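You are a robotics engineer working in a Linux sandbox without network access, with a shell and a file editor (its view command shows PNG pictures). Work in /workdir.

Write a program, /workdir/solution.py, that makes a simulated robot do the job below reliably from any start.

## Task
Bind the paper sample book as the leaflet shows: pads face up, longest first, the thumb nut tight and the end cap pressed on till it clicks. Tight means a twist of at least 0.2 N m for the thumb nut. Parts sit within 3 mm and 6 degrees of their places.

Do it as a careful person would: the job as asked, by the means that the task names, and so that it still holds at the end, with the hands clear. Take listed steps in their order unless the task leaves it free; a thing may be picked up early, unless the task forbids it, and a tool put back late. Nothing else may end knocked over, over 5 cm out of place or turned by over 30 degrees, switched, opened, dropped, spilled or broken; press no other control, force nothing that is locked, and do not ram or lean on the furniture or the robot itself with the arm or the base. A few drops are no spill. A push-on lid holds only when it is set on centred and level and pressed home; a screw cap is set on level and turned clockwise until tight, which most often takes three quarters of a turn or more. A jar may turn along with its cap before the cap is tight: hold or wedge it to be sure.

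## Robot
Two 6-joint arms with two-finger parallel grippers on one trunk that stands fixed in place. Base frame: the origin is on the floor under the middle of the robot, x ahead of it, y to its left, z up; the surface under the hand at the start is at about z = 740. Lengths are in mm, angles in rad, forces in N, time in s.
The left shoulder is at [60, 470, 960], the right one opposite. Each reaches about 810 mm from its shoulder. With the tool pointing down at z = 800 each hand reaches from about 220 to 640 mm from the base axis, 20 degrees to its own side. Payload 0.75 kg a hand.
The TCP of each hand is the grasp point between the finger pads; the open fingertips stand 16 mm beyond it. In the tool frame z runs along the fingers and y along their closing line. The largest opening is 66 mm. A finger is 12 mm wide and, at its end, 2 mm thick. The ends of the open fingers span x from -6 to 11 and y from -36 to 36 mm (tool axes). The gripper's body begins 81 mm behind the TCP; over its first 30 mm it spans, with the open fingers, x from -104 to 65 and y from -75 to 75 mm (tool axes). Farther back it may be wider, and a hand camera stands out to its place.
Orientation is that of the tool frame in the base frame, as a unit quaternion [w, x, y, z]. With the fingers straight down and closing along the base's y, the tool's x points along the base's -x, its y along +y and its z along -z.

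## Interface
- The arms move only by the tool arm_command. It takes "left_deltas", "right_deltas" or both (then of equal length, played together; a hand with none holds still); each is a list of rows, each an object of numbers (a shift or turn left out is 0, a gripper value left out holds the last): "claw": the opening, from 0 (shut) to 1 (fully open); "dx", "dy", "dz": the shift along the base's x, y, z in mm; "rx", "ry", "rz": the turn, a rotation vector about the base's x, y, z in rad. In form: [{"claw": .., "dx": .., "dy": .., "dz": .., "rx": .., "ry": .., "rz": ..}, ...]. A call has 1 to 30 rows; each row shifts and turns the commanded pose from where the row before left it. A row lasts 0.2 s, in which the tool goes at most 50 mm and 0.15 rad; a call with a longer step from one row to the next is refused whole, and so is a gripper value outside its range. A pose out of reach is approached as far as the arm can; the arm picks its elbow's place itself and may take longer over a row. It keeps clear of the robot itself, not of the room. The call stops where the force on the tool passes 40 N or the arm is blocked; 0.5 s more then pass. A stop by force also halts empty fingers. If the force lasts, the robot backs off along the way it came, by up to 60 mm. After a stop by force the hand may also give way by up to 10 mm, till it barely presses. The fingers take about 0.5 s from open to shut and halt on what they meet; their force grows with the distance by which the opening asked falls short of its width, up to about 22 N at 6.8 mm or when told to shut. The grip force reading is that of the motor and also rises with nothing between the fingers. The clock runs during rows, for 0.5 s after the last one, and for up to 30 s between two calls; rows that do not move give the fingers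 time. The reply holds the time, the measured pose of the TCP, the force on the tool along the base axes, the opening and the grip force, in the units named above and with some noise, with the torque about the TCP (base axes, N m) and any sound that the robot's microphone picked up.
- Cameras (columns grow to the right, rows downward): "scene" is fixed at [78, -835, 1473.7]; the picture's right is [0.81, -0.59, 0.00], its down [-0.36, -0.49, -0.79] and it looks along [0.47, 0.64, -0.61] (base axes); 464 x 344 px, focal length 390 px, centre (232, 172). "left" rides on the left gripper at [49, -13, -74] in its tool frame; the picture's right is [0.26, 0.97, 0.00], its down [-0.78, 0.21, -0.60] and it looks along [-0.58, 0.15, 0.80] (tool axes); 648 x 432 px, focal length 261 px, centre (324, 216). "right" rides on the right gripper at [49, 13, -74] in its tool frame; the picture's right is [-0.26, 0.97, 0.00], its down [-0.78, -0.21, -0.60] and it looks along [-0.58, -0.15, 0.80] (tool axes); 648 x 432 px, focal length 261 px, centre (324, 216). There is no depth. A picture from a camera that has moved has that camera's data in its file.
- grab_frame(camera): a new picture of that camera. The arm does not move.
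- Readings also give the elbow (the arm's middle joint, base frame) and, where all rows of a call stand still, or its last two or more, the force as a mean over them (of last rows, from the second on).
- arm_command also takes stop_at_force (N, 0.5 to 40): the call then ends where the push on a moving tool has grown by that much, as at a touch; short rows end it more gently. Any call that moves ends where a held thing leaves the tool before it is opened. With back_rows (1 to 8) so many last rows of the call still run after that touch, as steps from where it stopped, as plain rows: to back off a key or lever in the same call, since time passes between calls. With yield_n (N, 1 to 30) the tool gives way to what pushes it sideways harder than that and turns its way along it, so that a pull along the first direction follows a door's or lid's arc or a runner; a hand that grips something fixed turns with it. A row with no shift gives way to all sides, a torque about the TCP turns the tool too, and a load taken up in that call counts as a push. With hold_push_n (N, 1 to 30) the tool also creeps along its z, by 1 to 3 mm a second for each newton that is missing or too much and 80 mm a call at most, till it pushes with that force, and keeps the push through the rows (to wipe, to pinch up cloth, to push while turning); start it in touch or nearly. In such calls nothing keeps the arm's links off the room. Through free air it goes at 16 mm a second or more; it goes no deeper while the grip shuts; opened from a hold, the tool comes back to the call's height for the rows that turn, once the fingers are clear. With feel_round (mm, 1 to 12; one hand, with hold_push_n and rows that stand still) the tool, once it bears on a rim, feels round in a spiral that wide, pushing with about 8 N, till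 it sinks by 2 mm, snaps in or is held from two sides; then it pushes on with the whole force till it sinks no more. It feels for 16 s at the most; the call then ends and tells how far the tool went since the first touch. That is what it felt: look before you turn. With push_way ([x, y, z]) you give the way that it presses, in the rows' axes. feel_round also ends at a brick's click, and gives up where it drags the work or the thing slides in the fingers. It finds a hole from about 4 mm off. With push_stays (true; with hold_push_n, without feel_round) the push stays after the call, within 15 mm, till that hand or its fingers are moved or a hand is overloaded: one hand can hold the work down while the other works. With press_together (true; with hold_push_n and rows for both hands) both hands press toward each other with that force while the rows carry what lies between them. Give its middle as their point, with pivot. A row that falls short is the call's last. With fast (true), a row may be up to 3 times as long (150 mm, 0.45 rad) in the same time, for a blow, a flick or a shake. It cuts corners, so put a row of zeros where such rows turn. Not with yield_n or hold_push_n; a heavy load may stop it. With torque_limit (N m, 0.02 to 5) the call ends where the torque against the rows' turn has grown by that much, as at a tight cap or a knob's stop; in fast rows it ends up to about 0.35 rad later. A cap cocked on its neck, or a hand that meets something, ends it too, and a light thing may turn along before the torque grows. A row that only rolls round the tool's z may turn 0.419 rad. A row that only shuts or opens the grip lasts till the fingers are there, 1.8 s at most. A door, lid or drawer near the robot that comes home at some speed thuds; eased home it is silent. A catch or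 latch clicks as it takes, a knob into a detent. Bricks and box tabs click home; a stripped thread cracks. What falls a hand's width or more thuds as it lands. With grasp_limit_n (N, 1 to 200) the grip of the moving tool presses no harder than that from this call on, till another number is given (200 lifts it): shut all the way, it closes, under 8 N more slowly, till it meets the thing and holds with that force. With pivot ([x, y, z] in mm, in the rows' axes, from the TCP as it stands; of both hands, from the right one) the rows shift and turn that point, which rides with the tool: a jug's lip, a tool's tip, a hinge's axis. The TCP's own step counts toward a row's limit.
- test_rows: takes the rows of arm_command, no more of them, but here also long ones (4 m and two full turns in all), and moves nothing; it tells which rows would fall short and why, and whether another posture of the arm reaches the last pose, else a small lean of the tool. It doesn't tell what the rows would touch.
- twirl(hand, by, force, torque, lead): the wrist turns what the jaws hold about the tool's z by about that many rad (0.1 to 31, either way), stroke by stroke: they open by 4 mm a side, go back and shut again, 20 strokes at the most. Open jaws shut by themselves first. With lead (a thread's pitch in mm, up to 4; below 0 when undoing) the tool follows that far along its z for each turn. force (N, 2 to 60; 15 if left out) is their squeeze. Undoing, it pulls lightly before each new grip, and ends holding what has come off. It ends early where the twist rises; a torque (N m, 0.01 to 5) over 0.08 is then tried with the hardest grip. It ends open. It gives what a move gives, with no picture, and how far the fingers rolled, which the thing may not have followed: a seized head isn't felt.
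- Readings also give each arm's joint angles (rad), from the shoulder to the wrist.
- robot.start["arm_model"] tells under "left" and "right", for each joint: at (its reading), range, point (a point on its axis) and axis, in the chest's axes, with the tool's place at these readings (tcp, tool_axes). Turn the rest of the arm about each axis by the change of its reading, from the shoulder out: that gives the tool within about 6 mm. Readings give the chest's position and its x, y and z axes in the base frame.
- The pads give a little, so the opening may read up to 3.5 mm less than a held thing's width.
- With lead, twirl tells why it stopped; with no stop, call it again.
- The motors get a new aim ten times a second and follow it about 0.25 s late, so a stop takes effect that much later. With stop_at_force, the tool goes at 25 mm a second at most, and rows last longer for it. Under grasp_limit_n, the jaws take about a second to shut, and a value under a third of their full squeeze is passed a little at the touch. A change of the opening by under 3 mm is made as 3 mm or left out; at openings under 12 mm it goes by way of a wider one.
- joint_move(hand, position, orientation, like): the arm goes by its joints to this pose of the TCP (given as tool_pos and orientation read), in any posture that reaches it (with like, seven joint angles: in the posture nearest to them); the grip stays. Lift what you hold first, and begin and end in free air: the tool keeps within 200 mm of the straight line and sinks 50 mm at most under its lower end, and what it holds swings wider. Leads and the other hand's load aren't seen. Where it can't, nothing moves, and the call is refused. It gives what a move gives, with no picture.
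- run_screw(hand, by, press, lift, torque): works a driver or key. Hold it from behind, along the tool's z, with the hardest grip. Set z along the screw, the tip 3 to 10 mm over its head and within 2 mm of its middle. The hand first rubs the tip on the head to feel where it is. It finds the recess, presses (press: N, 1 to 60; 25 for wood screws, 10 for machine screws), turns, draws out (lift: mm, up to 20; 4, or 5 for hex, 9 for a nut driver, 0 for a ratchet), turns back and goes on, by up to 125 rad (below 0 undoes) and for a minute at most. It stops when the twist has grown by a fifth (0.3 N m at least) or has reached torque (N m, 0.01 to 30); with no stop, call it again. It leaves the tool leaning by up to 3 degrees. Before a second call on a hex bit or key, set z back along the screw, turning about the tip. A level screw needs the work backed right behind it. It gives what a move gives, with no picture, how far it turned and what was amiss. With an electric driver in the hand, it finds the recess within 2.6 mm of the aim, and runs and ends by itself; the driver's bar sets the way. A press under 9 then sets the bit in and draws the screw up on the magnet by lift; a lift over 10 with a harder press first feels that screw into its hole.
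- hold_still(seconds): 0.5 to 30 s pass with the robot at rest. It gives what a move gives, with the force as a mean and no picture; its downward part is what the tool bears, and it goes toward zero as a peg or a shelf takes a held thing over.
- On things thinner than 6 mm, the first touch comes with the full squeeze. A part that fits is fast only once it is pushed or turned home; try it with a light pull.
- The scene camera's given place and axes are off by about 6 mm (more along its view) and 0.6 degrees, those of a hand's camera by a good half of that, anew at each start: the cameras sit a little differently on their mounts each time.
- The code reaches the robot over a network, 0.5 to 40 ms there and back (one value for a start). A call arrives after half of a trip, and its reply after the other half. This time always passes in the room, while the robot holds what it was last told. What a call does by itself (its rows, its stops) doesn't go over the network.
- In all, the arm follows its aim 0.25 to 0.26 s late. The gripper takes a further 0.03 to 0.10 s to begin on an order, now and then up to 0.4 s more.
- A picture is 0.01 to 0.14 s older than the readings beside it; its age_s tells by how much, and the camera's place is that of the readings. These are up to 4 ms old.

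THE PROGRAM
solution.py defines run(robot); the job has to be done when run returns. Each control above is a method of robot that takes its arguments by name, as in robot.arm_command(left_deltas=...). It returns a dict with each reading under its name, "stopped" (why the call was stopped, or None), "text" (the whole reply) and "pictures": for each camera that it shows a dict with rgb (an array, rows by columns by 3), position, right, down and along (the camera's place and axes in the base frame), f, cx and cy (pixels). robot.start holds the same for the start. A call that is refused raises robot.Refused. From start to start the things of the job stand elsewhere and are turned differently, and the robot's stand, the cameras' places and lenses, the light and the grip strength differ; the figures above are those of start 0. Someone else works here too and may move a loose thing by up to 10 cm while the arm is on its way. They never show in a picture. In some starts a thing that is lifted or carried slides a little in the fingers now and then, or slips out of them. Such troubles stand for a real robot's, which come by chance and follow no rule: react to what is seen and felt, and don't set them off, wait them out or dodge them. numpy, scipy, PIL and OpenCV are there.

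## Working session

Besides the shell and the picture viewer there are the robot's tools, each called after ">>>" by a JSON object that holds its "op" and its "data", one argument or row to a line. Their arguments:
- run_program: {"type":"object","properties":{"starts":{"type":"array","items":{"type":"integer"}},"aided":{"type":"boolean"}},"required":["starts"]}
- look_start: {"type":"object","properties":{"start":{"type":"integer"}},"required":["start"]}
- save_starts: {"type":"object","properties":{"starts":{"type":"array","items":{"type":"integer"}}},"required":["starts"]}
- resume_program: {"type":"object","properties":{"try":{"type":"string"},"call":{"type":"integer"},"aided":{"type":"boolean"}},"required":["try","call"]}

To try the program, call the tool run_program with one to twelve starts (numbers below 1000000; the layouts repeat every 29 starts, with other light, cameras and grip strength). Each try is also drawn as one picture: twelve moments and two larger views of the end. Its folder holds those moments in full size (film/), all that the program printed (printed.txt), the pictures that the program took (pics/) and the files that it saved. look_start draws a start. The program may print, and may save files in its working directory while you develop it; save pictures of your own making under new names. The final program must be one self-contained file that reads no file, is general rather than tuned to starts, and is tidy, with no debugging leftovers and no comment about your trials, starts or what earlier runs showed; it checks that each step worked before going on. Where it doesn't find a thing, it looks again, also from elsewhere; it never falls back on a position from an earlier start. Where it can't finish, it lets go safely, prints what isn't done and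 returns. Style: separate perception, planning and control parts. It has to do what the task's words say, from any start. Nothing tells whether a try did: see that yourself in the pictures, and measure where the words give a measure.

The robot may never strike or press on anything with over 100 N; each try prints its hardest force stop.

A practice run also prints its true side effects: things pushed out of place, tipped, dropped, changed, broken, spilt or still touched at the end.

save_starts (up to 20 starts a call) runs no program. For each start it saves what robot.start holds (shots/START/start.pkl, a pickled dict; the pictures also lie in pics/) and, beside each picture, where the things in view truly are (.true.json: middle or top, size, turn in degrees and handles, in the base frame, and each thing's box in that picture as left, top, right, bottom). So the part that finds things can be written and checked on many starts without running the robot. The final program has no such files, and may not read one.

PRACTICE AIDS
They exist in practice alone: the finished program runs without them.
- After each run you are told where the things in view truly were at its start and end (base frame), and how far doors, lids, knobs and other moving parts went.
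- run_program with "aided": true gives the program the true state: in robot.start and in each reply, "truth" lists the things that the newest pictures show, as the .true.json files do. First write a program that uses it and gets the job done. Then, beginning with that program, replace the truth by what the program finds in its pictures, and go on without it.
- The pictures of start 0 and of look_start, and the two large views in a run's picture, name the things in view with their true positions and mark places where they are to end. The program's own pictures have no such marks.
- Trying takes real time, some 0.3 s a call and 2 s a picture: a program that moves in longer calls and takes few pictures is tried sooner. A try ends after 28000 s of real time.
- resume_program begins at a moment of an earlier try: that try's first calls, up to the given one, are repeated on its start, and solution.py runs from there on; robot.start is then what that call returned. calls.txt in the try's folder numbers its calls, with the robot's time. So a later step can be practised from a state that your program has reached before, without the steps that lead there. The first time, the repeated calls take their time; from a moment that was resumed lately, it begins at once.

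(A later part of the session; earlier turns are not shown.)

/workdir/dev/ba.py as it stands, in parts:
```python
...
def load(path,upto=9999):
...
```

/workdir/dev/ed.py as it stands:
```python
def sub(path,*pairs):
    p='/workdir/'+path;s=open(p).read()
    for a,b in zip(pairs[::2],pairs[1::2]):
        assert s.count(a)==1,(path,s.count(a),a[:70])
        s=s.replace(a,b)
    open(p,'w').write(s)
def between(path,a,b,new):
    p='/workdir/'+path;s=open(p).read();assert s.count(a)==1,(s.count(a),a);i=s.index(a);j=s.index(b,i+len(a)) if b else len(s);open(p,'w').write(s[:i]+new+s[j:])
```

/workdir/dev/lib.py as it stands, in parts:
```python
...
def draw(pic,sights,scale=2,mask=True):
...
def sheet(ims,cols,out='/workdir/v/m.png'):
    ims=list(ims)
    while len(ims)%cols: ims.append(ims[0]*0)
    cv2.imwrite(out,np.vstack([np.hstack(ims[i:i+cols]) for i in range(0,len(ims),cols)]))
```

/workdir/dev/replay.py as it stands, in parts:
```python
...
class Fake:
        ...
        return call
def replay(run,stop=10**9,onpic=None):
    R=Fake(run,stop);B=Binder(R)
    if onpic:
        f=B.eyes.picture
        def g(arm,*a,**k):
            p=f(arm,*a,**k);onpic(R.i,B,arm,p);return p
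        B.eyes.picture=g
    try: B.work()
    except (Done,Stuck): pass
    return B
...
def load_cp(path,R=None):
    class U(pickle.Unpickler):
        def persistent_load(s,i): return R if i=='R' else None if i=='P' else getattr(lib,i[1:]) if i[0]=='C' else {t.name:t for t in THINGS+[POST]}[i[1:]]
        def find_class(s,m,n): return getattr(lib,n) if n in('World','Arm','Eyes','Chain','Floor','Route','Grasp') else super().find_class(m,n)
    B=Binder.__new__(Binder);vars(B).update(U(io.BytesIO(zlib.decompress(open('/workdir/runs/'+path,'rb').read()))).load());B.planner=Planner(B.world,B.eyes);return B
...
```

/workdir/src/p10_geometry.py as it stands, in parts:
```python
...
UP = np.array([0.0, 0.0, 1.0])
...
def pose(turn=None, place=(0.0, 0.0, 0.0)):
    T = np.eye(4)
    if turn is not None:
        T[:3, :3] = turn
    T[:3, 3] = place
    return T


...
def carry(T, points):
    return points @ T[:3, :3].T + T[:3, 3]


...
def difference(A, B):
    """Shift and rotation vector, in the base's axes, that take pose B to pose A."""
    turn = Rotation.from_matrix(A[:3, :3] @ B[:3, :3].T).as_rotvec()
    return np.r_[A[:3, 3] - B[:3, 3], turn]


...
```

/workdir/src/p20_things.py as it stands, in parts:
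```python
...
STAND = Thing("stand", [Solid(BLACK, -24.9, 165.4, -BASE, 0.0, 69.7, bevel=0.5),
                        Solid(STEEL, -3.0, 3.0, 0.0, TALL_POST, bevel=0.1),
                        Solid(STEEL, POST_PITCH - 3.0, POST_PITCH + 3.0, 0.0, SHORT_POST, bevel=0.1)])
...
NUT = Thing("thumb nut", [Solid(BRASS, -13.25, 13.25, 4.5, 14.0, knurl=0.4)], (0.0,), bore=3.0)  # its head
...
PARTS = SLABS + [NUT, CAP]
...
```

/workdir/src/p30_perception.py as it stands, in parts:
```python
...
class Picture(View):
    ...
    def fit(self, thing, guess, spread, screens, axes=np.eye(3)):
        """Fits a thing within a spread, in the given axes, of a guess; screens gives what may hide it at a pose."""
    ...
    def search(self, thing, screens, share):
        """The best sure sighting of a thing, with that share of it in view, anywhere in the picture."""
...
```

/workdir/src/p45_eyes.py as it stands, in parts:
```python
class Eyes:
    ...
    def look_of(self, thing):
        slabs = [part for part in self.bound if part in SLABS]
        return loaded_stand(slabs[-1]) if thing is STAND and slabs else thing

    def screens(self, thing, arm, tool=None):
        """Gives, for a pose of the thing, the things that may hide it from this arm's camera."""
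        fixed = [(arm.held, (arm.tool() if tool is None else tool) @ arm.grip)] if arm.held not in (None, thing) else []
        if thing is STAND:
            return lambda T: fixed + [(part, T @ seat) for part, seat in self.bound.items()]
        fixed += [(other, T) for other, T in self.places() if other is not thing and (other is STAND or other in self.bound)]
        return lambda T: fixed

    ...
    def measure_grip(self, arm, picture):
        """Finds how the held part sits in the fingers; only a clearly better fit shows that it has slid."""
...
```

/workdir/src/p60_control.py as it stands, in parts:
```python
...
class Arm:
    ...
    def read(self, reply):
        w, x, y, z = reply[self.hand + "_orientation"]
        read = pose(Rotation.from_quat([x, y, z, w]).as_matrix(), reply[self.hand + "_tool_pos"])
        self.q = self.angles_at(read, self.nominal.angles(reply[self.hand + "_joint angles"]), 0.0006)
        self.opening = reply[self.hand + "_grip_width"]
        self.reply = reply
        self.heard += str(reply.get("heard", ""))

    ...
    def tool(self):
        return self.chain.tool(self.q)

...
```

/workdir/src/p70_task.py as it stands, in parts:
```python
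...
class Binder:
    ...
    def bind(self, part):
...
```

>>> {"op": "run_program", "data": {
  "starts": [17,1,2,4],
  "aided": true
}}

```text
start 17: the program ran to its end; ended at 660 s after 594 calls; force stops 0; side effects: sw nut is still touched; picture: runs/021_start17/film.png
truly, at the start (base frame, mm): sample book stand middle [572.0, -164.0, 797.0], turned -6.0 degrees; white sample pad middle [502.0, 45.0, 755.0], turned -84.0 degrees; pink sample pad middle [672.0, -395.0, 755.0], turned -94.0 degrees; yellow sample pad middle [502.0, -395.0, 755.0], turned -88.0 degrees; blue sample pad middle [586.0, 50.0, 755.0], turned -89.0 degrees; green sample pad middle [417.0, 40.0, 755.0], turned -84.0 degrees; orange sample pad middle [587.0, -395.0, 755.0], turned -94.0 degrees; purple sample pad middle [411.0, 212.0, 755.0], turned -88.0 degrees; cream sample pad middle [571.0, -551.0, 755.0], turned -89.0 degrees; red sample pad middle [581.0, 212.0, 755.0], turned -87.0 degrees; cover board middle [496.0, 212.0, 754.0], turned -87.0 degrees; clamp plate middle [329.0, -308.0, 743.0], turned 178.0 degrees; thumb nut middle [445.0, -121.0, 747.0], turned 174.0 degrees; end cap middle [367.0, -443.0, 748.0], turned -78.0 degrees; slat rest middle [502.0, 45.0, 746.0], turned -87.0 degrees; slat rest middle [496.0, 212.0, 746.0], turned -90.0 degrees
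truly, at the end (base frame, mm): sample book stand middle [572.0, -164.0, 797.0], turned -6.0 degrees; white sample pad middle [571.0, -164.0, 757.0], turned -6.0 degrees; pink sample pad middle [566.0, -164.0, 764.0], turned -6.0 degrees; yellow sample pad middle [561.0, -164.0, 771.0], turned -6.0 degrees; blue sample pad middle [556.0, -163.0, 778.0], turned -6.0 degrees; green sample pad middle [549.0, -162.0, 785.0], turned -6.0 degrees; orange sample pad middle [544.0, -161.0, 792.0], turned -6.0 degrees; purple sample pad middle [539.0, -161.0, 799.0], turned -6.0 degrees; cream sample pad middle [533.0, -160.0, 806.0], turned -5.0 degrees; red sample pad middle [529.0, -160.0, 813.0], turned -5.0 degrees; cover board middle [523.0, -159.0, 818.0], turned -6.0 degrees; clamp plate middle [517.0, -158.0, 824.0], turned 174.0 degrees; thumb nut middle [284.0, -503.0, 995.0], turned -28.0 degrees; end cap middle [367.0, -443.0, 748.0], turned -78.0 degrees; slat rest middle [587.0, -395.0, 746.0], turned -90.0 degrees; green quoin middle [555.0, 690.0, 750.0], turned -95.0 degrees
Not done: set aside
cpu 41

start 1: the program ran to its end; ended at 853 s after 642 calls; force stops 0; side effects: none; picture: runs/021_start1/film.png
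truly, at the start (base frame, mm): sample book stand middle [456.0, -201.0, 797.0], turned 174.0 degrees; white sample pad middle [521.0, 17.0, 755.0], turned -79.0 degrees; pink sample pad middle [662.0, -407.0, 755.0], turned -94.0 degrees; yellow sample pad middle [492.0, -407.0, 755.0], turned -88.0 degrees; blue sample pad middle [605.0, 28.0, 755.0], turned -84.0 degrees; green sample pad middle [437.0, 5.0, 755.0], turned -79.0 degrees; orange sample pad middle [577.0, -407.0, 755.0], turned -94.0 degrees; purple sample pad middle [388.0, 202.0, 755.0], turned -74.0 degrees; cream sample pad middle [458.0, -584.0, 755.0], turned -111.0 degrees; red sample pad middle [553.0, 243.0, 755.0], turned -73.0 degrees; cover board middle [470.0, 223.0, 754.0], turned -73.0 degrees; clamp plate middle [386.0, -427.0, 743.0], turned -142.0 degrees; thumb nut middle [645.0, 172.0, 747.0], turned 82.0 degrees; end cap middle [624.0, -121.0, 748.0], turned 103.0 degrees; slat rest middle [521.0, 17.0, 746.0], turned -82.0 degrees; slat rest middle [470.0, 223.0, 746.0], turned -76.0 degrees
truly, at the end (base frame, mm): sample book stand middle [457.0, -202.0, 797.0], turned 173.0 degrees; white sample pad middle [457.0, -202.0, 757.0], turned 173.0 degrees; pink sample pad middle [462.0, -203.0, 764.0], turned 174.0 degrees; yellow sample pad middle [467.0, -203.0, 771.0], turned 174.0 degrees; blue sample pad middle [474.0, -204.0, 778.0], turned 174.0 degrees; green sample pad middle [478.0, -205.0, 785.0], turned 174.0 degrees; orange sample pad middle [485.0, -205.0, 792.0], turned 174.0 degrees; purple sample pad middle [489.0, -205.0, 799.0], turned 174.0 degrees; cream sample pad middle [495.0, -206.0, 806.0], turned 174.0 degrees; red sample pad middle [500.0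, -206.0, 813.0], turned 173.0 degrees; cover board middle [506.0, -207.0, 819.0], turned 173.0 degrees; clamp plate middle [512.0, -208.0, 825.0], turned 172.0 degrees; thumb nut middle [526.0, -210.0, 835.0], turned -113.0 degrees; end cap middle [526.0, -210.0, 853.0], turned 151.0 degrees; slat rest middle [539.0, -612.0, 746.0], turned -109.0 degrees; slat rest middle [577.0, -407.0, 746.0], turned -90.0 degrees
cpu 39

start 2: the program ran to its end; ended at 807 s after 625 calls; force stops 2, the hardest at 40 N; side effects: none; picture: runs/021_start2/film.png
truly, at the start (base frame, mm): sample book stand middle [467.0, -72.0, 797.0], turned 4.0 degrees; white sample pad middle [518.0, 105.0, 755.0], turned -105.0 degrees; pink sample pad middle [670.0, -286.0, 755.0], turned -82.0 degrees; yellow sample pad middle [504.0, -321.0, 755.0], turned -76.0 degrees; blue sample pad middle [599.0, 78.0, 755.0], turned -110.0 degrees; green sample pad middle [437.0, 132.0, 755.0], turned -105.0 degrees; orange sample pad middle [587.0, -303.0, 755.0], turned -82.0 degrees; purple sample pad middle [421.0, 320.0, 755.0], turned -58.0 degrees; cream sample pad middle [415.0, -487.0, 755.0], turned -98.0 degrees; red sample pad middle [569.0, 405.0, 755.0], turned -57.0 degrees; cover board middle [495.0, 362.0, 754.0], turned -57.0 degrees; clamp plate middle [662.0, -504.0, 743.0], turned -97.0 degrees; thumb nut middle [585.0, -204.0, 747.0], turned 29.0 degrees; end cap middle [598.0, -156.0, 748.0], turned -93.0 degrees; slat rest middle [587.0, -303.0, 746.0], turned -78.0 degrees; slat rest middle [518.0, 105.0, 746.0], turned -108.0 degrees
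truly, at the end (base frame, mm): sample book stand middle [462.0, -73.0, 797.0], turned 4.0 degrees; white sample pad middle [462.0, -72.0, 757.0], turned 5.0 degrees; pink sample pad middle [456.0, -74.0, 764.0], turned 4.0 degrees; yellow sample pad middle [450.0, -74.0, 771.0], turned 4.0 degrees; blue sample pad middle [446.0, -74.0, 778.0], turned 4.0 degrees; green sample pad middle [440.0, -74.0, 785.0], turned 4.0 degrees; orange sample pad middle [434.0, -75.0, 792.0], turned 4.0 degrees; purple sample pad middle [429.0, -75.0, 799.0], turned 5.0 degrees; cream sample pad middle [424.0, -75.0, 806.0], turned 4.0 degrees; red sample pad middle [417.0, -76.0, 813.0], turned 5.0 degrees; cover board middle [413.0, -77.0, 819.0], turned 4.0 degrees; clamp plate middle [407.0, -77.0, 825.0], turned -176.0 degrees; thumb nut middle [392.0, -78.0, 835.0], turned -71.0 degrees; end cap middle [392.0, -78.0, 853.0], turned -135.0 degrees; slat rest middle [500.0, -496.0, 746.0], turned -96.0 degrees; slat rest middle [495.0, 362.0, 746.0], turned -60.0 degrees
cpu 36

start 4: the program ran to its end; ended at 880 s after 687 calls; force stops 0; side effects: none; picture: runs/021_start4/film.png
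truly, at the start (base frame, mm): sample book stand middle [434.0, -246.0, 797.0], turned 173.0 degrees; white sample pad middle [473.0, 44.0, 755.0], turned -116.0 degrees; pink sample pad middle [671.0, -423.0, 755.0], turned -93.0 degrees; yellow sample pad middle [501.0, -426.0, 755.0], turned -87.0 degrees; blue sample pad middle [548.0, 3.0, 755.0], turned -121.0 degrees; green sample pad middle [399.0, 85.0, 755.0], turned -116.0 degrees; orange sample pad middle [586.0, -425.0, 755.0], turned -93.0 degrees; purple sample pad middle [391.0, 224.0, 755.0], turned -89.0 degrees; cream sample pad middle [449.0, -597.0, 755.0], turned -105.0 degrees; red sample pad middle [561.0, 220.0, 755.0], turned -88.0 degrees; cover board middle [476.0, 222.0, 754.0], turned -88.0 degrees; clamp plate middle [323.0, -481.0, 743.0], turned -46.0 degrees; thumb nut middle [623.0, -147.0, 747.0], turned -17.0 degrees; slat rest middle [473.0, 44.0, 746.0], turned -119.0 degrees; slat rest middle [476.0, 222.0, 746.0], turned -91.0 degrees
truly, at the end (base frame, mm): sample book stand middle [434.0, -250.0, 797.0], turned 171.0 degrees; white sample pad middle [435.0, -251.0, 757.0], turned 171.0 degrees; pink sample pad middle [440.0, -252.0, 764.0], turned 171.0 degrees; yellow sample pad middle [444.0, -253.0, 771.0], turned 171.0 degrees; blue sample pad middle [450.0, -254.0, 778.0], turned 171.0 degrees; green sample pad middle [456.0, -255.0, 785.0], turned 171.0 degrees; orange sample pad middle [461.0, -255.0, 792.0], turned 171.0 degrees; purple sample pad middle [466.0, -256.0, 799.0], turned 171.0 degrees; cream sample pad middle [472.0, -257.0, 806.0], turned 171.0 degrees; red sample pad middle [477.0, -258.0, 813.0], turned 171.0 degrees; cover board middle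 [482.0, -259.0, 819.0], turned 171.0 degrees; clamp plate middle [489.0, -260.0, 825.0], turned 171.0 degrees; thumb nut middle [503.0, -262.0, 835.0], turned 29.0 degrees; end cap middle [503.0, -262.0, 853.0], turned -156.0 degrees; slat rest middle [532.0, -615.0, 746.0], turned -103.0 degrees; slat rest middle [586.0, -425.0, 746.0], turned -89.0 degrees
cpu 43
```

```bash
ls /workdir/runs | tail -4
```

```text
021_start1
021_start17
021_start2
021_start4
```

```bash
cd /workdir/runs && sed -n '/> screw_on/,$p' 021_start1/notes.txt | grep -vE "move R|move L|grip True|turn \[" | cut -c1-170 | head -90
```

```text
 596.7 #498  > screw_on R thumb
 596.7 #498   > aim R
 598.0 #499    T thumb [310. -46. 782.  70.   0.] -> [310. -47. 877.  70.   1.]
 599.9 #500    T thumb [310. -47. 877.  70.   1.] -> [ 538. -211.  880.  130.    0.]
 599.9 #501    < observe r stand sh0.15 sc1.00 sp0.01 mk0.77 (525.4,-210.2,753.7 y173.9 s0.0)
 599.9 #501   < aim True
 601.4 #502     T thumb [ 538. -211.  880.  130.    0.] -> [ 526. -208.  867.  131.    1.]
 601.4 #502   < line_up [  -0.93   -0.52  107.39   -0.72    0.42 -113.26]
 603.1 #503   T thumb [ 526. -208.  867.  131.    1.] -> [ 525. -209.  856.  131.    0.]
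 603.1 #504   < reached 95.50 True [   0.24    0.59   95.4     0.56    0.46 -113.22]
 607.3 #505    T thumb [ 525. -209.  856.  131.    0.] -> [ 526. -209.  853.  -94.    1.]
 607.3 #505   < roll -2.35 True -2.35 -0.04 24.20
 608.9 #506    T thumb [ 526. -209.  853.  -94.    1.] -> [ 526. -209.  841.  -94.    0.]
 617.8 #507    T thumb [ 526. -209.  841.  -94.    0.] -> [ 526. -209.  840.   31.    0.]
 619.4 #508    T thumb [ 526. -209.  840.   31.    0.] -> [ 526. -209.  840.   -1.    0.]
 619.4 #508   < roll 4.70 True 2.35 0.07 23.80
 628.4 #511   < roll -4.71 True -2.35 0.01 44.10
 628.4 #512   nut sh1.00 sc0.98 sp0.17 mk0.00 (0.6,0.0,79.2 y111.9 s0.4) (2.7,0.3,12.7 y59.8 s0.5)
 629.8 #514   nut sh1.00 sc0.92 sp0.17 mk0.00 (0.2,0.0,79.3 y111.9 s0.4) (1.1,0.4,21.5 y59.7 s0.4)
 630.8 #515   < set_opening R 0.00 23.80
 637.4 #516    T thumb [ 526. -208.  840.    0.    0.] -> [ 526. -209.  839.  129.    0.]
 639.3 #517    T thumb [ 526. -209.  839.  129.    0.] -> [ 526. -209.  839.   98.    0.]
 639.3 #517   < roll 4.70 True 2.34 0.14 23.00
 648.3 #520   < roll -4.71 True -2.34 -0.07 44.10
 648.3 #521   nut sh1.00 sc0.93 sp0.19 mk0.00 (-0.8,1.0,79.7 y-157.5 s0.3) (-0.8,1.1,27.3 y-31.3 s0.6)
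 649.8 #523   nut sh1.00 sc0.97 sp0.17 mk0.00 (-0.5,0.7,79.2 y-157.5 s0.3) (0.6,-0.5,20.2 y-31.6 s0.3)
 651.3 #524   < set_opening R 0.00 22.60
 661.4 #525    T thumb [ 526. -209.  839.   98.    0.] -> [ 526. -209.  839. -139.    0.]
 663.0 #526    T thumb [ 526. -209.  839. -139.    0.] -> [ 526. -209.  838. -171.    0.]
 663.0 #526   < roll 4.70 True 2.35 0.07 22.60
 672.0 #529   < roll -4.71 True -2.34 -0.05 43.70
 672.0 #530   nut sh1.00 sc0.98 sp0.16 mk0.00 (-0.3,0.6,78.1 y-66.6 s0.4) (0.7,-2.7,16.0 y-122.5 s1.0)
 673.2 #532   nut sh1.00 sc1.00 sp0.18 mk0.00 (-0.2,0.4,78.1 y-66.6 s0.4) (-0.4,1.4,21.9 y-122.2 s0.1)
 674.2 #533    T clamp [ 512. -208.  824.  172.    0.] -> [ 513. -206.  824.  173.    0.]
 674.2 #533   < set_opening R 0.00 23.00
 686.1 #534    T thumb [ 526. -208.  839. -171.    0.] -> [ 526. -208.  838.  -49.    0.]
 687.6 #535    T thumb [ 526. -208.  838.  -49.    0.] -> [ 526. -208.  838.  -81.    0.]
 687.6 #535   < roll 4.70 True 2.36 0.06 23.00
 696.6 #538   < roll -4.71 True -2.35 -0.04 44.10
 696.6 #539   nut sh1.00 sc0.97 sp0.16 mk0.00 (-1.1,0.0,78.3 y24.1 s0.5) (-1.4,3.4,28.5 y147.4 s0.7)
 698.1 #541   nut sh1.00 sc0.98 sp0.17 mk0.00 (-0.9,-0.0,77.6 y24.1 s0.5) (1.5,-1.3,16.8 y147.2 s1.2)
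 699.3 #543   nut sh1.00 sc0.98 sp0.18 mk0.00 (-0.6,-0.2,77.4 y24.1 s0.5) (0.7,-0.4,21.5 y146.9 s0.7)
 700.8 #544   < set_opening R 0.00 23.00
 709.4 #545    T white [ 457. -201.  757.  174.    0.] -> [ 457. -203.  757.  173.    0.]
 709.4 #545    T yellow [ 467. -202.  771.  174.    0.] -> [ 467. -204.  771.  173.    0.]
 709.4 #545    T purple [ 490. -204.  799.  174.    0.] -> [ 490. -206.  799.  173.    0.]
 709.4 #545    T red [ 500. -205.  813.  174.    0.] -> [ 500. -207.  813.  173.    0.]
 709.4 #545    T cover [ 506. -206.  818.  173.    0.] -> [ 506. -208.  818.  172.    0.]
 709.4 #545    T clamp [ 513. -207.  824.  172.    0.] -> [ 513. -209.  824.  172.    0.]
 709.4 #545    T thumb [ 526. -208.  838.  -81.    0.] -> [ 526. -211.  837.   41.    0.]
 710.9 #546    T thumb [ 526. -211.  837.   41.    0.] -> [ 526. -211.  837.   10.    0.]
 710.9 #546   < roll 4.70 True 2.35 0.12 23.00
 719.9 #549   < roll -4.72 True -2.36 -0.09 44.10
 719.9 #550   nut sh1.00 sc0.98 sp0.14 mk0.00 (-0.4,2.1,76.5 y114.6 s0.3) (0.4,2.8,25.5 y57.2 s0.1)
 721.1 #552   nut sh1.00 sc1.00 sp0.14 mk0.00 (-0.4,2.3,76.6 y114.6 s0.3) (0.2,0.6,19.6 y56.8 s0.4)
 722.2 #553   < set_opening R 0.00 23.00
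 728.7 #554    T thumb [ 526. -211.  837.   10.    0.] -> [ 526. -211.  836.  131.    0.]
 730.4 #555    T thumb [ 526. -211.  836.  131.    0.] -> [ 526. -211.  836.  100.    0.]
 730.4 #555   < roll 4.71 True 2.35 0.04 23.00
 739.4 #558   < roll -4.71 True -2.35 -0.00 44.10
 739.4 #559   nut sh0.95 sc1.00 sp0.16 mk0.00 (-0.5,2.5,75.7 y-155.2 s0.5) (0.8,-2.1,15.1 y-33.7 s0.7)
 740.6 #561   nut sh0.98 sc0.98 sp0.16 mk0.00 (-0.1,2.0,75.4 y-155.2 s0.5) (-0.1,-0.8,21.5 y-34.0 s0.6)
 741.6 #562   < set_opening R 0.00 23.00
 751.4 #563    T thumb [ 526. -211.  836.  100.    0.] -> [ 526. -210.  837. -138.    0.]
 752.9 #564    T thumb [ 526. -210.  837. -138.    0.] -> [ 526. -210.  836. -170.    0.]
 752.9 #564   < roll 4.70 True 2.35 0.07 23.00
 761.9 #567   < roll -4.71 True -2.35 -0.09 44.10
 761.9 #568   nut sh1.00 sc1.00 sp0.14 mk0.00 (-0.9,1.5,76.1 y-64.2 s0.1) (-0.3,1.6,27.3 y-124.4 s0.7)
 763.4 #570   nut sh0.97 sc0.98 sp0.17 mk0.00 (-0.7,1.5,75.2 y-64.2 s0.1) (-1.1,0.4,21.7 y-125.1 s0.4)
 764.4 #571   < set_opening R 0.00 23.00
 770.9 #572    T thumb [ 526. -210.  835. -170.    0.] -> [ 526. -210.  835.  -48.    0.]
 772.5 #573    T thumb [ 526. -210.  835.  -48.    0.] -> [ 526. -210.  835.  -79.    0.]
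 772.5 #573   < roll 4.69 True 2.34 0.05 23.00
 781.5 #576   < roll -4.72 True -2.36 -0.06 44.10
 781.5 #577   nut sh0.92 sc0.96 sp0.12 mk0.00 (-0.8,1.3,74.3 y27.1 s0.7) (-0.6,-0.9,17.7 y144.6 s0.8)
 782.7 #579   nut sh0.97 sc0.97 sp0.14 mk0.00 (-0.6,1.4,74.4 y27.1 s0.7) (0.8,1.8,22.9 y144.3 s1.0)
 783.9 #581   nut sh0.93 sc0.96 sp0.11 mk0.00 (-0.9,1.6,74.3 y27.1 s0.7) (0.6,0.4,19.6 y144.1 s0.7)
 785.4 #582   < set_opening R 0.00 23.00
 787.5 #583    ! arm_command stopped in row 4 (right hand): the torque grew by the amount asked; the commanded pose is now the measured one
 787.5 #583    T thumb [ 526. -210.  835.  -79.    0.] -> [ 526. -210.  835. -106.    0.]
 787.5 #583   < roll 4.70 False -1.90 -0.18 23.00
 787.5 #583   twist -1.90 -0.18
 788.4 #584   < roll 0.03 True -1.90 0.21 23.00
 788.4 #584   twist -1.90 0.21
 789.3 #585   < roll 0.03 True -1.87 0.27 23.00
 789.3 #585   twist -1.87 0.27
 790.3 #586   < roll 0.03 True -1.84 0.26 23.00
 790.3 #586   twist -1.84 0.26
 791.2 #587   < roll 0.03 True -1.81 0.27 23.00
 791.2 #587   twist -1.81 0.27
```

```bash
cd /workdir/runs && for s in 2 4; do sed -n '/> screw_on/,$p' 021_start$s/notes.txt | grep -E "twist|!|press|reached|check_seat|T stand" | cut -c1-150 | head -40; done; sed -n '/> screw_on/,$p' 021_start17/notes.txt | grep -E "reached|line_up|T thumb|T stand|observe" | cut -c1-150 | head -50
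```

```text
 565.9 #489   < reached 95.50 True [  -0.22   -0.33   96.52   -0.33    0.11 -132.11]
 731.1 #560    T stand [464. -73. 797.   4.   0.] -> [462. -73. 797.   5.   0.]
 746.2 #569    ! arm_command stopped in row 3 (right hand): the torque grew by the amount asked; the commanded pose is now the measured one
 746.2 #569   twist -2.30 -0.23
 747.2 #570   twist -2.30 0.10
 748.1 #571   twist -2.28 0.21
 749.1 #572   twist -2.25 0.31
 750.0 #573   twist -2.22 0.30
 751.0 #574   twist -2.19 0.26
 751.9 #575   twist -2.16 0.37
 754.5 #578   > check_seat R thumb
 756.9 #581   < check_seat True
 789.8 #611  > press_on R end
 795.9 #617   < reached 95.50 True [-0.84 -0.52 93.56 -0.37 -0.   17.54]
 800.1 #619    ! arm_command heard: snap
 800.1 #619   < press 10.00 (390.6,-86.6,864.6 y-129.1 s0.4) [-9.90 -11.60 14.50] snap
 802.6 #621   > check_seat R end
 804.7 #624   < check_seat True
 804.7 #624  < press_on True
 625.7 #547   < reached 95.50 False [ -1.6   -0.85 101.82   0.62   0.75 171.34]
 629.4 #549   < reached 95.50 False [ -4.23  -1.8  102.07   1.05   1.17 171.27]
 636.5 #556   < reached 95.50 False [ -1.3   -1.   101.88   0.18   0.4  171.44]
 640.1 #558   < reached 95.50 False [ -2.45  -1.58 101.88   0.27   0.64 171.28]
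 647.3 #565   < reached 95.50 False [ -1.47  -0.65 101.82   0.16   1.04 171.26]
 650.9 #567   < reached 95.50 True [ -0.56   0.33  95.66  -0.6    0.27 171.04]
 836.3 #648    ! arm_command stopped in row 3 (right hand): the torque grew by the amount asked; the commanded pose is now the measured one
 836.3 #648   twist -2.07 -0.25
 837.2 #649   twist -2.07 0.10
 838.1 #650   twist -2.05 0.26
 839.1 #651   twist -2.02 0.28
 840.0 #652   twist -1.99 0.30
 840.9 #653   twist -1.97 0.28
 841.9 #654   twist -1.94 0.34
 844.5 #657   > check_seat R thumb
 846.8 #660   < check_seat True
 861.8 #673  > press_on R end
 868.8 #679   < reached 95.50 True [  0.1    0.33  96.32   0.36   0.07 -22.09]
 873.2 #681    ! arm_command heard: snap
 873.2 #681   < press 10.00 (507.9,-260.3,865.0 y-151.3 s0.3) [-6.40 -1.80 15.20] snap
 875.6 #683   > check_seat R end
 878.4 #686   < check_seat True
 878.4 #686  < press_on True
 603.7 #547    T thumb [ 302. -147.  787.   94.    0.] -> [ 303. -147.  882.   94.    1.]
 605.5 #548    T thumb [ 303. -147.  882.   94.    1.] -> [ 531. -194.  876.   -8.    1.]
 605.5 #549    < observe r stand sh0.49 sc0.99 sp0.04 mk0.86 (509.7,-153.1,753.7 y-5.3 s0.1)
 607.3 #550     T thumb [ 531. -194.  876.   -8.    1.] -> [ 505. -157.  867.   -4.    1.]
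 607.3 #550   < line_up [   1.28    0.96  107.41    0.77    0.01 -152.57]
 609.0 #551   T thumb [ 505. -157.  867.   -4.    1.] -> [ 504. -157.  861.   -4.    0.]
 609.0 #552   < reached 95.50 False [   0.62   -0.14  101.63   -0.14   -0.48 -152.61]
 612.6 #554   < reached 95.50 False [   1.06    0.3   101.91   -0.38   -0.07 -152.59]
 614.0 #555    T thumb [ 504. -157.  861.   -3.    2.] -> [ 504. -158.  880.   -3.    2.]
 614.9 #556    T thumb [ 504. -158.  880.   -3.    2.] -> [ 531. -194.  876.   -8.    2.]
 614.9 #557    < observe r stand sh0.49 sc0.97 sp0.03 mk0.93 (509.4,-155.2,753.7 y-5.3 s0.1)
 616.8 #558     T thumb [ 531. -194.  876.   -8.    2.] -> [ 503. -161.  867.   -3.    1.]
 617.9 #559    T thumb [ 503. -161.  867.   -3.    1.] -> [ 503. -159.  867.   -3.    1.]
 619.0 #560   < line_up [   1.14    1.45  108.5     1.24    0.65 -152.67]
 620.7 #561   T thumb [ 504. -159.  867.   -3.    0.] -> [ 504. -159.  861.   -3.    1.]
 620.7 #562   < reached 95.50 False [   0.93    0.61  102.66    0.48    0.29 -152.72]
 624.3 #563    T thumb [ 504. -159.  861.   -3.    1.] -> [ 507. -157.  861.    9.    2.]
 624.3 #564   < reached 95.50 False [   4.45    3.04  101.86   -0.11    0.47 -152.74]
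 625.7 #565    T thumb [ 507. -157.  861.    9.    2.] -> [ 507. -157.  878.    9.    2.]
 626.7 #566    T thumb [ 507. -157.  878.    9.    2.] -> [ 532. -195.  885.    4.    2.]
 626.7 #567    < observe r stand sh0.48 sc0.98 sp0.02 mk0.93 (509.8,-154.6,753.7 y-5.4 s0.1)
 628.7 #568     T thumb [ 532. -195.  885.    4.    2.] -> [ 503. -159.  862.    9.    2.]
 628.7 #568   < line_up [   0.27    0.54  102.84   -0.03   -0.34 -152.37]
 630.0 #570   < reached 95.50 False [   0.53   -0.06  101.77   -0.37   -0.44 -152.39]
 633.6 #571    T thumb [ 503. -159.  861.    9.    2.] -> [ 505. -159.  861.    9.    2.]
 633.6 #572   < reached 95.50 False [   1.9     0.51  101.23   -0.55   -0.19 -152.4 ]
 635.0 #573    T thumb [ 505. -159.  861.    9.    2.] -> [ 504. -159.  880.    9.    2.]
 635.9 #574    T thumb [ 504. -159.  880.    9.    2.] -> [ 531. -195.  881.    4.    2.]
 635.9 #575    < observe r stand sh0.50 sc0.97 sp0.02 mk0.91 (510.2,-155.3,753.7 y-5.5 s0.1)
 637.7 #576     T thumb [ 531. -195.  881.    4.    2.] -> [ 505. -160.  869.    9.    2.]
 638.8 #577   < line_up [   0.81    1.56  109.59   -0.14    0.34 -152.71]
 640.5 #578   T thumb [ 504. -159.  869.    9.    1.] -> [ 503. -159.  861.    9.    2.]
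 640.5 #579   < reached 95.50 False [   0.19    0.38  101.66   -1.06   -0.03 -152.72]
 644.1 #580    T thumb [ 503. -159.  861.    9.    2.] -> [ 505. -158.  861.    9.    2.]
 644.1 #581   < reached 95.50 False [   1.87    1.89  101.76   -0.85    0.6  -152.75]
 645.4 #582    T thumb [ 505. -158.  861.    9.    2.] -> [ 505. -158.  879.    9.    2.]
 646.4 #583    T thumb [ 505. -158.  879.    9.    2.] -> [ 532. -194.  890.    4.    1.]
 646.4 #584    < observe r stand sh0.46 sc0.96 sp0.04 mk0.98 (510.8,-155.3,753.7 y-5.6 s0.1)
 648.5 #585     T thumb [ 532. -194.  890.    4.    1.] -> [ 505. -161.  867.    9.    2.]
 649.6 #586    T thumb [ 505. -161.  867.    9.    2.] -> [ 504. -159.  865.    9.    2.]
 650.7 #587    T thumb [ 504. -159.  865.    9.    2.] -> [ 506. -160.  866.    9.    1.]
 651.8 #588    T thumb [ 506. -160.  866.    9.    1.] -> [ 504. -160.  866.    9.    2.]
 651.8 #588   < line_up [   0.45    0.29  105.56   -0.57   -0.03 -152.56]
 653.3 #589   T thumb [ 504. -160.  866.    9.    2.] -> [ 504. -160.  861.    9.    2.]
 653.3 #590   < reached 95.50 False [  -0.26   -0.31  101.24   -1.29   -0.24 -152.62]
 656.9 #592   < reached 95.50 False [   0.25   -0.05  101.37   -1.32   -0.06 -152.51]
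 658.3 #593    T thumb [ 504. -160.  861.    9.    2.] -> [ 503. -160.  880.    9.    2.]
 660.4 #594 T thumb [ 503. -160.  880.    9.    2.] -> [ 284. -503.  995.  -28.    0.]
```

```bash
cd /workdir/dev && python3 - <<'E'
import pickle,numpy as np
for s,a,b in ((1,582,600),(2,568,577),(4,647,656)):
    L=pickle.load(open(f'/workdir/runs/021_start{s}/log.pkl','rb'))
    for i in range(a,b):
        r=L[i][2]
        if 'right_ft_torque' in r: print(s,i,r['right_joint angles'][6],r['right_ft_torque'],r['right_grasp_force'],r['right_grip_width'],[(t['yaw']) for t in r['truth'] if 'nut' in t['name'] or 'stand' in t['name']],r.get('heard',''))
E
cat > n4.py <<'E'
from replay import *
ims=[]
def on(i,B,arm,p):
    if i in (549,552,557,562):
        B.eyes.measure_grip(arm,p)
        S=B.world.poses[STAND];look=B.eyes.look_of(STAND);g=p.fit(look,S,[2.]*3+[.02]*3,B.eyes.screens(STAND,arm))
        h=p.fit(NUT,arm.tool()@arm.grip,[1.]*3+[.01]*3,B.eyes.screens(NUT,arm))
        print(i,g and (np.array([g.share,g.score,g.spill,g.marks]),difference(g.pose,S)*[1,1,1,57,57,57],carry(g.pose,100*UP)),h.pose[:3,3],arm.grip[:3,3])
        ims.append(draw(p,[g,h],3)[200:1000,500:1400])
replay('021_start17',stop=563,onpic=on);sheet(ims,2)
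E
python3 n4.py
```

```text
1 582 -2.344 [-0.1, 0.11, 0.06] 33.3 23.0 [174.0, -79.0] 
1 583 -1.901 [0.19, -0.19, -0.17] 33.5 23.0 [173.0, -106.0] 
1 584 -1.901 [-0.27, 0.57, 0.18] 32.6 23.0 [173.0, -106.0] 
1 585 -1.873 [-0.23, 0.57, 0.24] 32.9 23.0 [173.0, -108.0] 
1 586 -1.845 [-0.14, 0.39, 0.24] 33.6 23.0 [173.0, -109.0] 
1 587 -1.815 [-0.2, 0.59, 0.24] 32.8 23.0 [173.0, -111.0] 
1 588 -1.787 [-0.07, -0.2, 0.39] 33.1 23.0 [173.0, -112.0] 
1 590 -1.759 [0.24, -0.25, 0.04] 0.0 44.1 [173.0, -113.0] 
1 591 -1.784 [0.12, -0.42, -0.01] 0.1 44.1 [173.0, -113.0] 
1 592 -1.782 [0.24, -0.27, 0.06] 0.1 65.9 [173.0, -113.0] 
1 593 -2.583 [-0.24, 0.31, -0.03] 0.0 65.9 [173.0, -113.0] 
1 595 2.571 [-0.08, 0.22, 0.08] 0.0 65.9 [173.0, -113.0] 
1 596 2.574 [0.24, -0.3, 0.0] 0.1 65.9 [173.0, -113.0] 
1 598 1.454 [-0.14, 0.2, -0.35] 0.0 65.9 [173.0, -113.0] 
1 599 1.634 [-0.22, 0.13, -0.31] 0.0 65.9 [173.0, -113.0] 
2 568 -2.365 [-0.54, 0.24, 0.05] 31.6 22.9 [4.0, -60.0] 
2 569 -2.297 [0.34, -0.19, -0.24] 30.8 22.9 [4.0, -64.0] 
2 570 -2.304 [0.55, -0.28, 0.09] 31.1 22.9 [4.0, -64.0] 
2 571 -2.278 [0.52, -0.21, 0.2] 30.7 22.9 [4.0, -65.0] 
2 572 -2.253 [-0.14, -0.04, 0.31] 31.1 22.9 [4.0, -66.0] 
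2 573 -2.22 [-0.17, -0.05, 0.3] 30.8 22.9 [4.0, -68.0] 
2 574 -2.192 [0.22, 0.0, 0.26] 31.0 22.9 [4.0, -69.0] 
2 575 -2.162 [-0.28, 0.09, 0.37] 31.2 22.9 [4.0, -71.0] 
4 647 -2.347 [-0.19, 0.12, 0.01] 33.4 22.9 [171.0, 53.0] 
4 648 -2.072 [-0.03, 0.06, -0.25] 32.5 22.9 [171.0, 36.0] 
4 649 -2.073 [0.12, -0.02, 0.1] 33.5 22.9 [171.0, 36.0] 
4 650 -2.054 [0.2, 0.03, 0.26] 33.0 22.9 [171.0, 35.0] 
4 651 -2.025 [0.17, 0.12, 0.28] 33.5 22.9 [171.0, 34.0] 
4 652 -1.995 [-0.06, 0.47, 0.29] 33.6 22.9 [171.0, 32.0] 
4 653 -1.967 [0.1, 0.17, 0.28] 32.9 22.9 [171.0, 30.0] 
4 654 -1.936 [-0.08, 0.41, 0.33] 32.7 22.9 [171.0, 29.0] 
diverged at 99 arm_command joint_moveTraceback (most recent call last):
  File "/workdir/dev/n4.py", line 10, in <module>
    replay('021_start17',stop=563,onpic=on);sheet(ims,2)
                                            ~~~~~^^^^^^^
  File "/workdir/dev/lib.py", line 29, in sheet
    cv2.imwrite(out,np.vstack([np.hstack(ims[i:i+cols]) for i in range(0,len(ims),cols)]))
                    ~~~~~~~~~^^^^^^^^^^^^^^^^^^^^^^^^^^^^^^^^^^^^^^^^^^^^^^^^^^^^^^^^^^^^
    return _nx.concatenate(arrs, 0, dtype=dtype, casting=casting)
           ~~~~~~~~~~~~~~~^^^^^^^^^^^^^^^^^^^^^^^^^^^^^^^^^^^^^^^
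ValueError: need at least one array to concatenate
```

View /workdir/v/m.png

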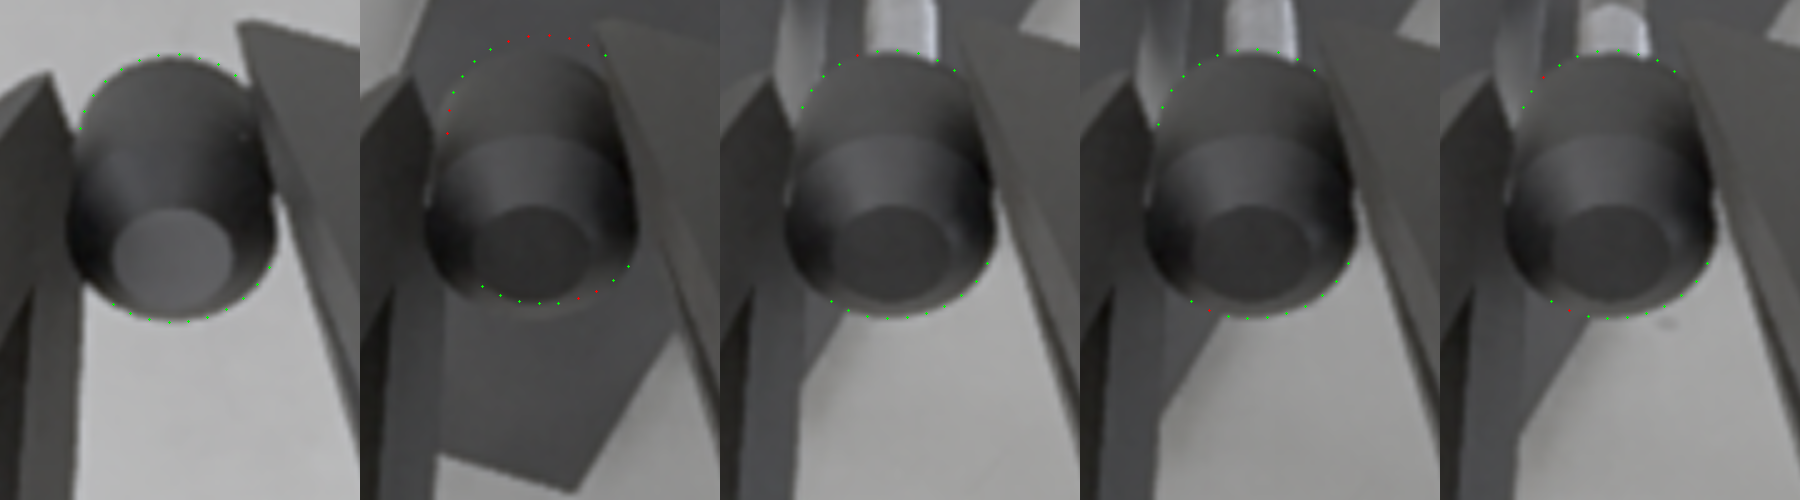

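```bash
cd /workdir/dev && python3 - <<'E'
from ed import *
sub('dev/replay.py','''def replay(run,stop=10**9,onpic=None):
    R=Fake(run,stop);B=Binder(R)
''','''def replay(run,stop=10**9,onpic=None,cp=None):
    import re
    R=Fake(run,stop)
    if cp:
        R.i=int(re.search(r'#(\\d+) +checkpoint '+cp,open(f'/workdir/runs/{run}/notes.txt').read()).group(1));B=load_cp(f'{run}/cp_{cp}.pkl',R)
        B.work=lambda:[B.bind(p) for p in PARTS if p not in B.eyes.bound]
    else: B=Binder(R)
    lib.note=lib.checkpoint=lambda *a:None
''')
sub('dev/n4.py',"onpic=on)","onpic=on,cp='thumb')")
E
python3 n4.py
```

```text
549 (array([0.49, 0.99, 0.04, 0.86]), array([ 1.13,  0.24,  0.55,  0.03, -0.1 , -0.68]), array([ 510.53, -152.94,  854.28])) [ 537.55 -189.76  870.98] [-1.56 -0.05 18.48]
552 (array([0.4 , 0.97, 0.03, 0.  ]), array([-0.17, -0.26,  0.1 , -0.41, -0.1 ,  0.22]), array([ 509.57, -152.57,  853.84])) [ 510.6  -153.18  855.24] [-1.62 -0.05 18.47]
557 (array([0.49, 0.97, 0.03, 0.81]), array([-0.63, -1.98, -1.44,  0.16,  0.28, -0.08]), array([ 509.78, -155.28,  852.29])) [ 537.78 -189.35  869.9 ] [-1.74 -0.09 18.51]
562 (array([0.39, 1.  , 0.03, 0.  ]), array([ 0.43,  1.93,  0.87, -0.53, -0.19,  0.13]), array([ 509.73, -152.22,  854.6 ])) [ 510.81 -154.48  856.06] [-1.77 -0.12 18.58]
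```

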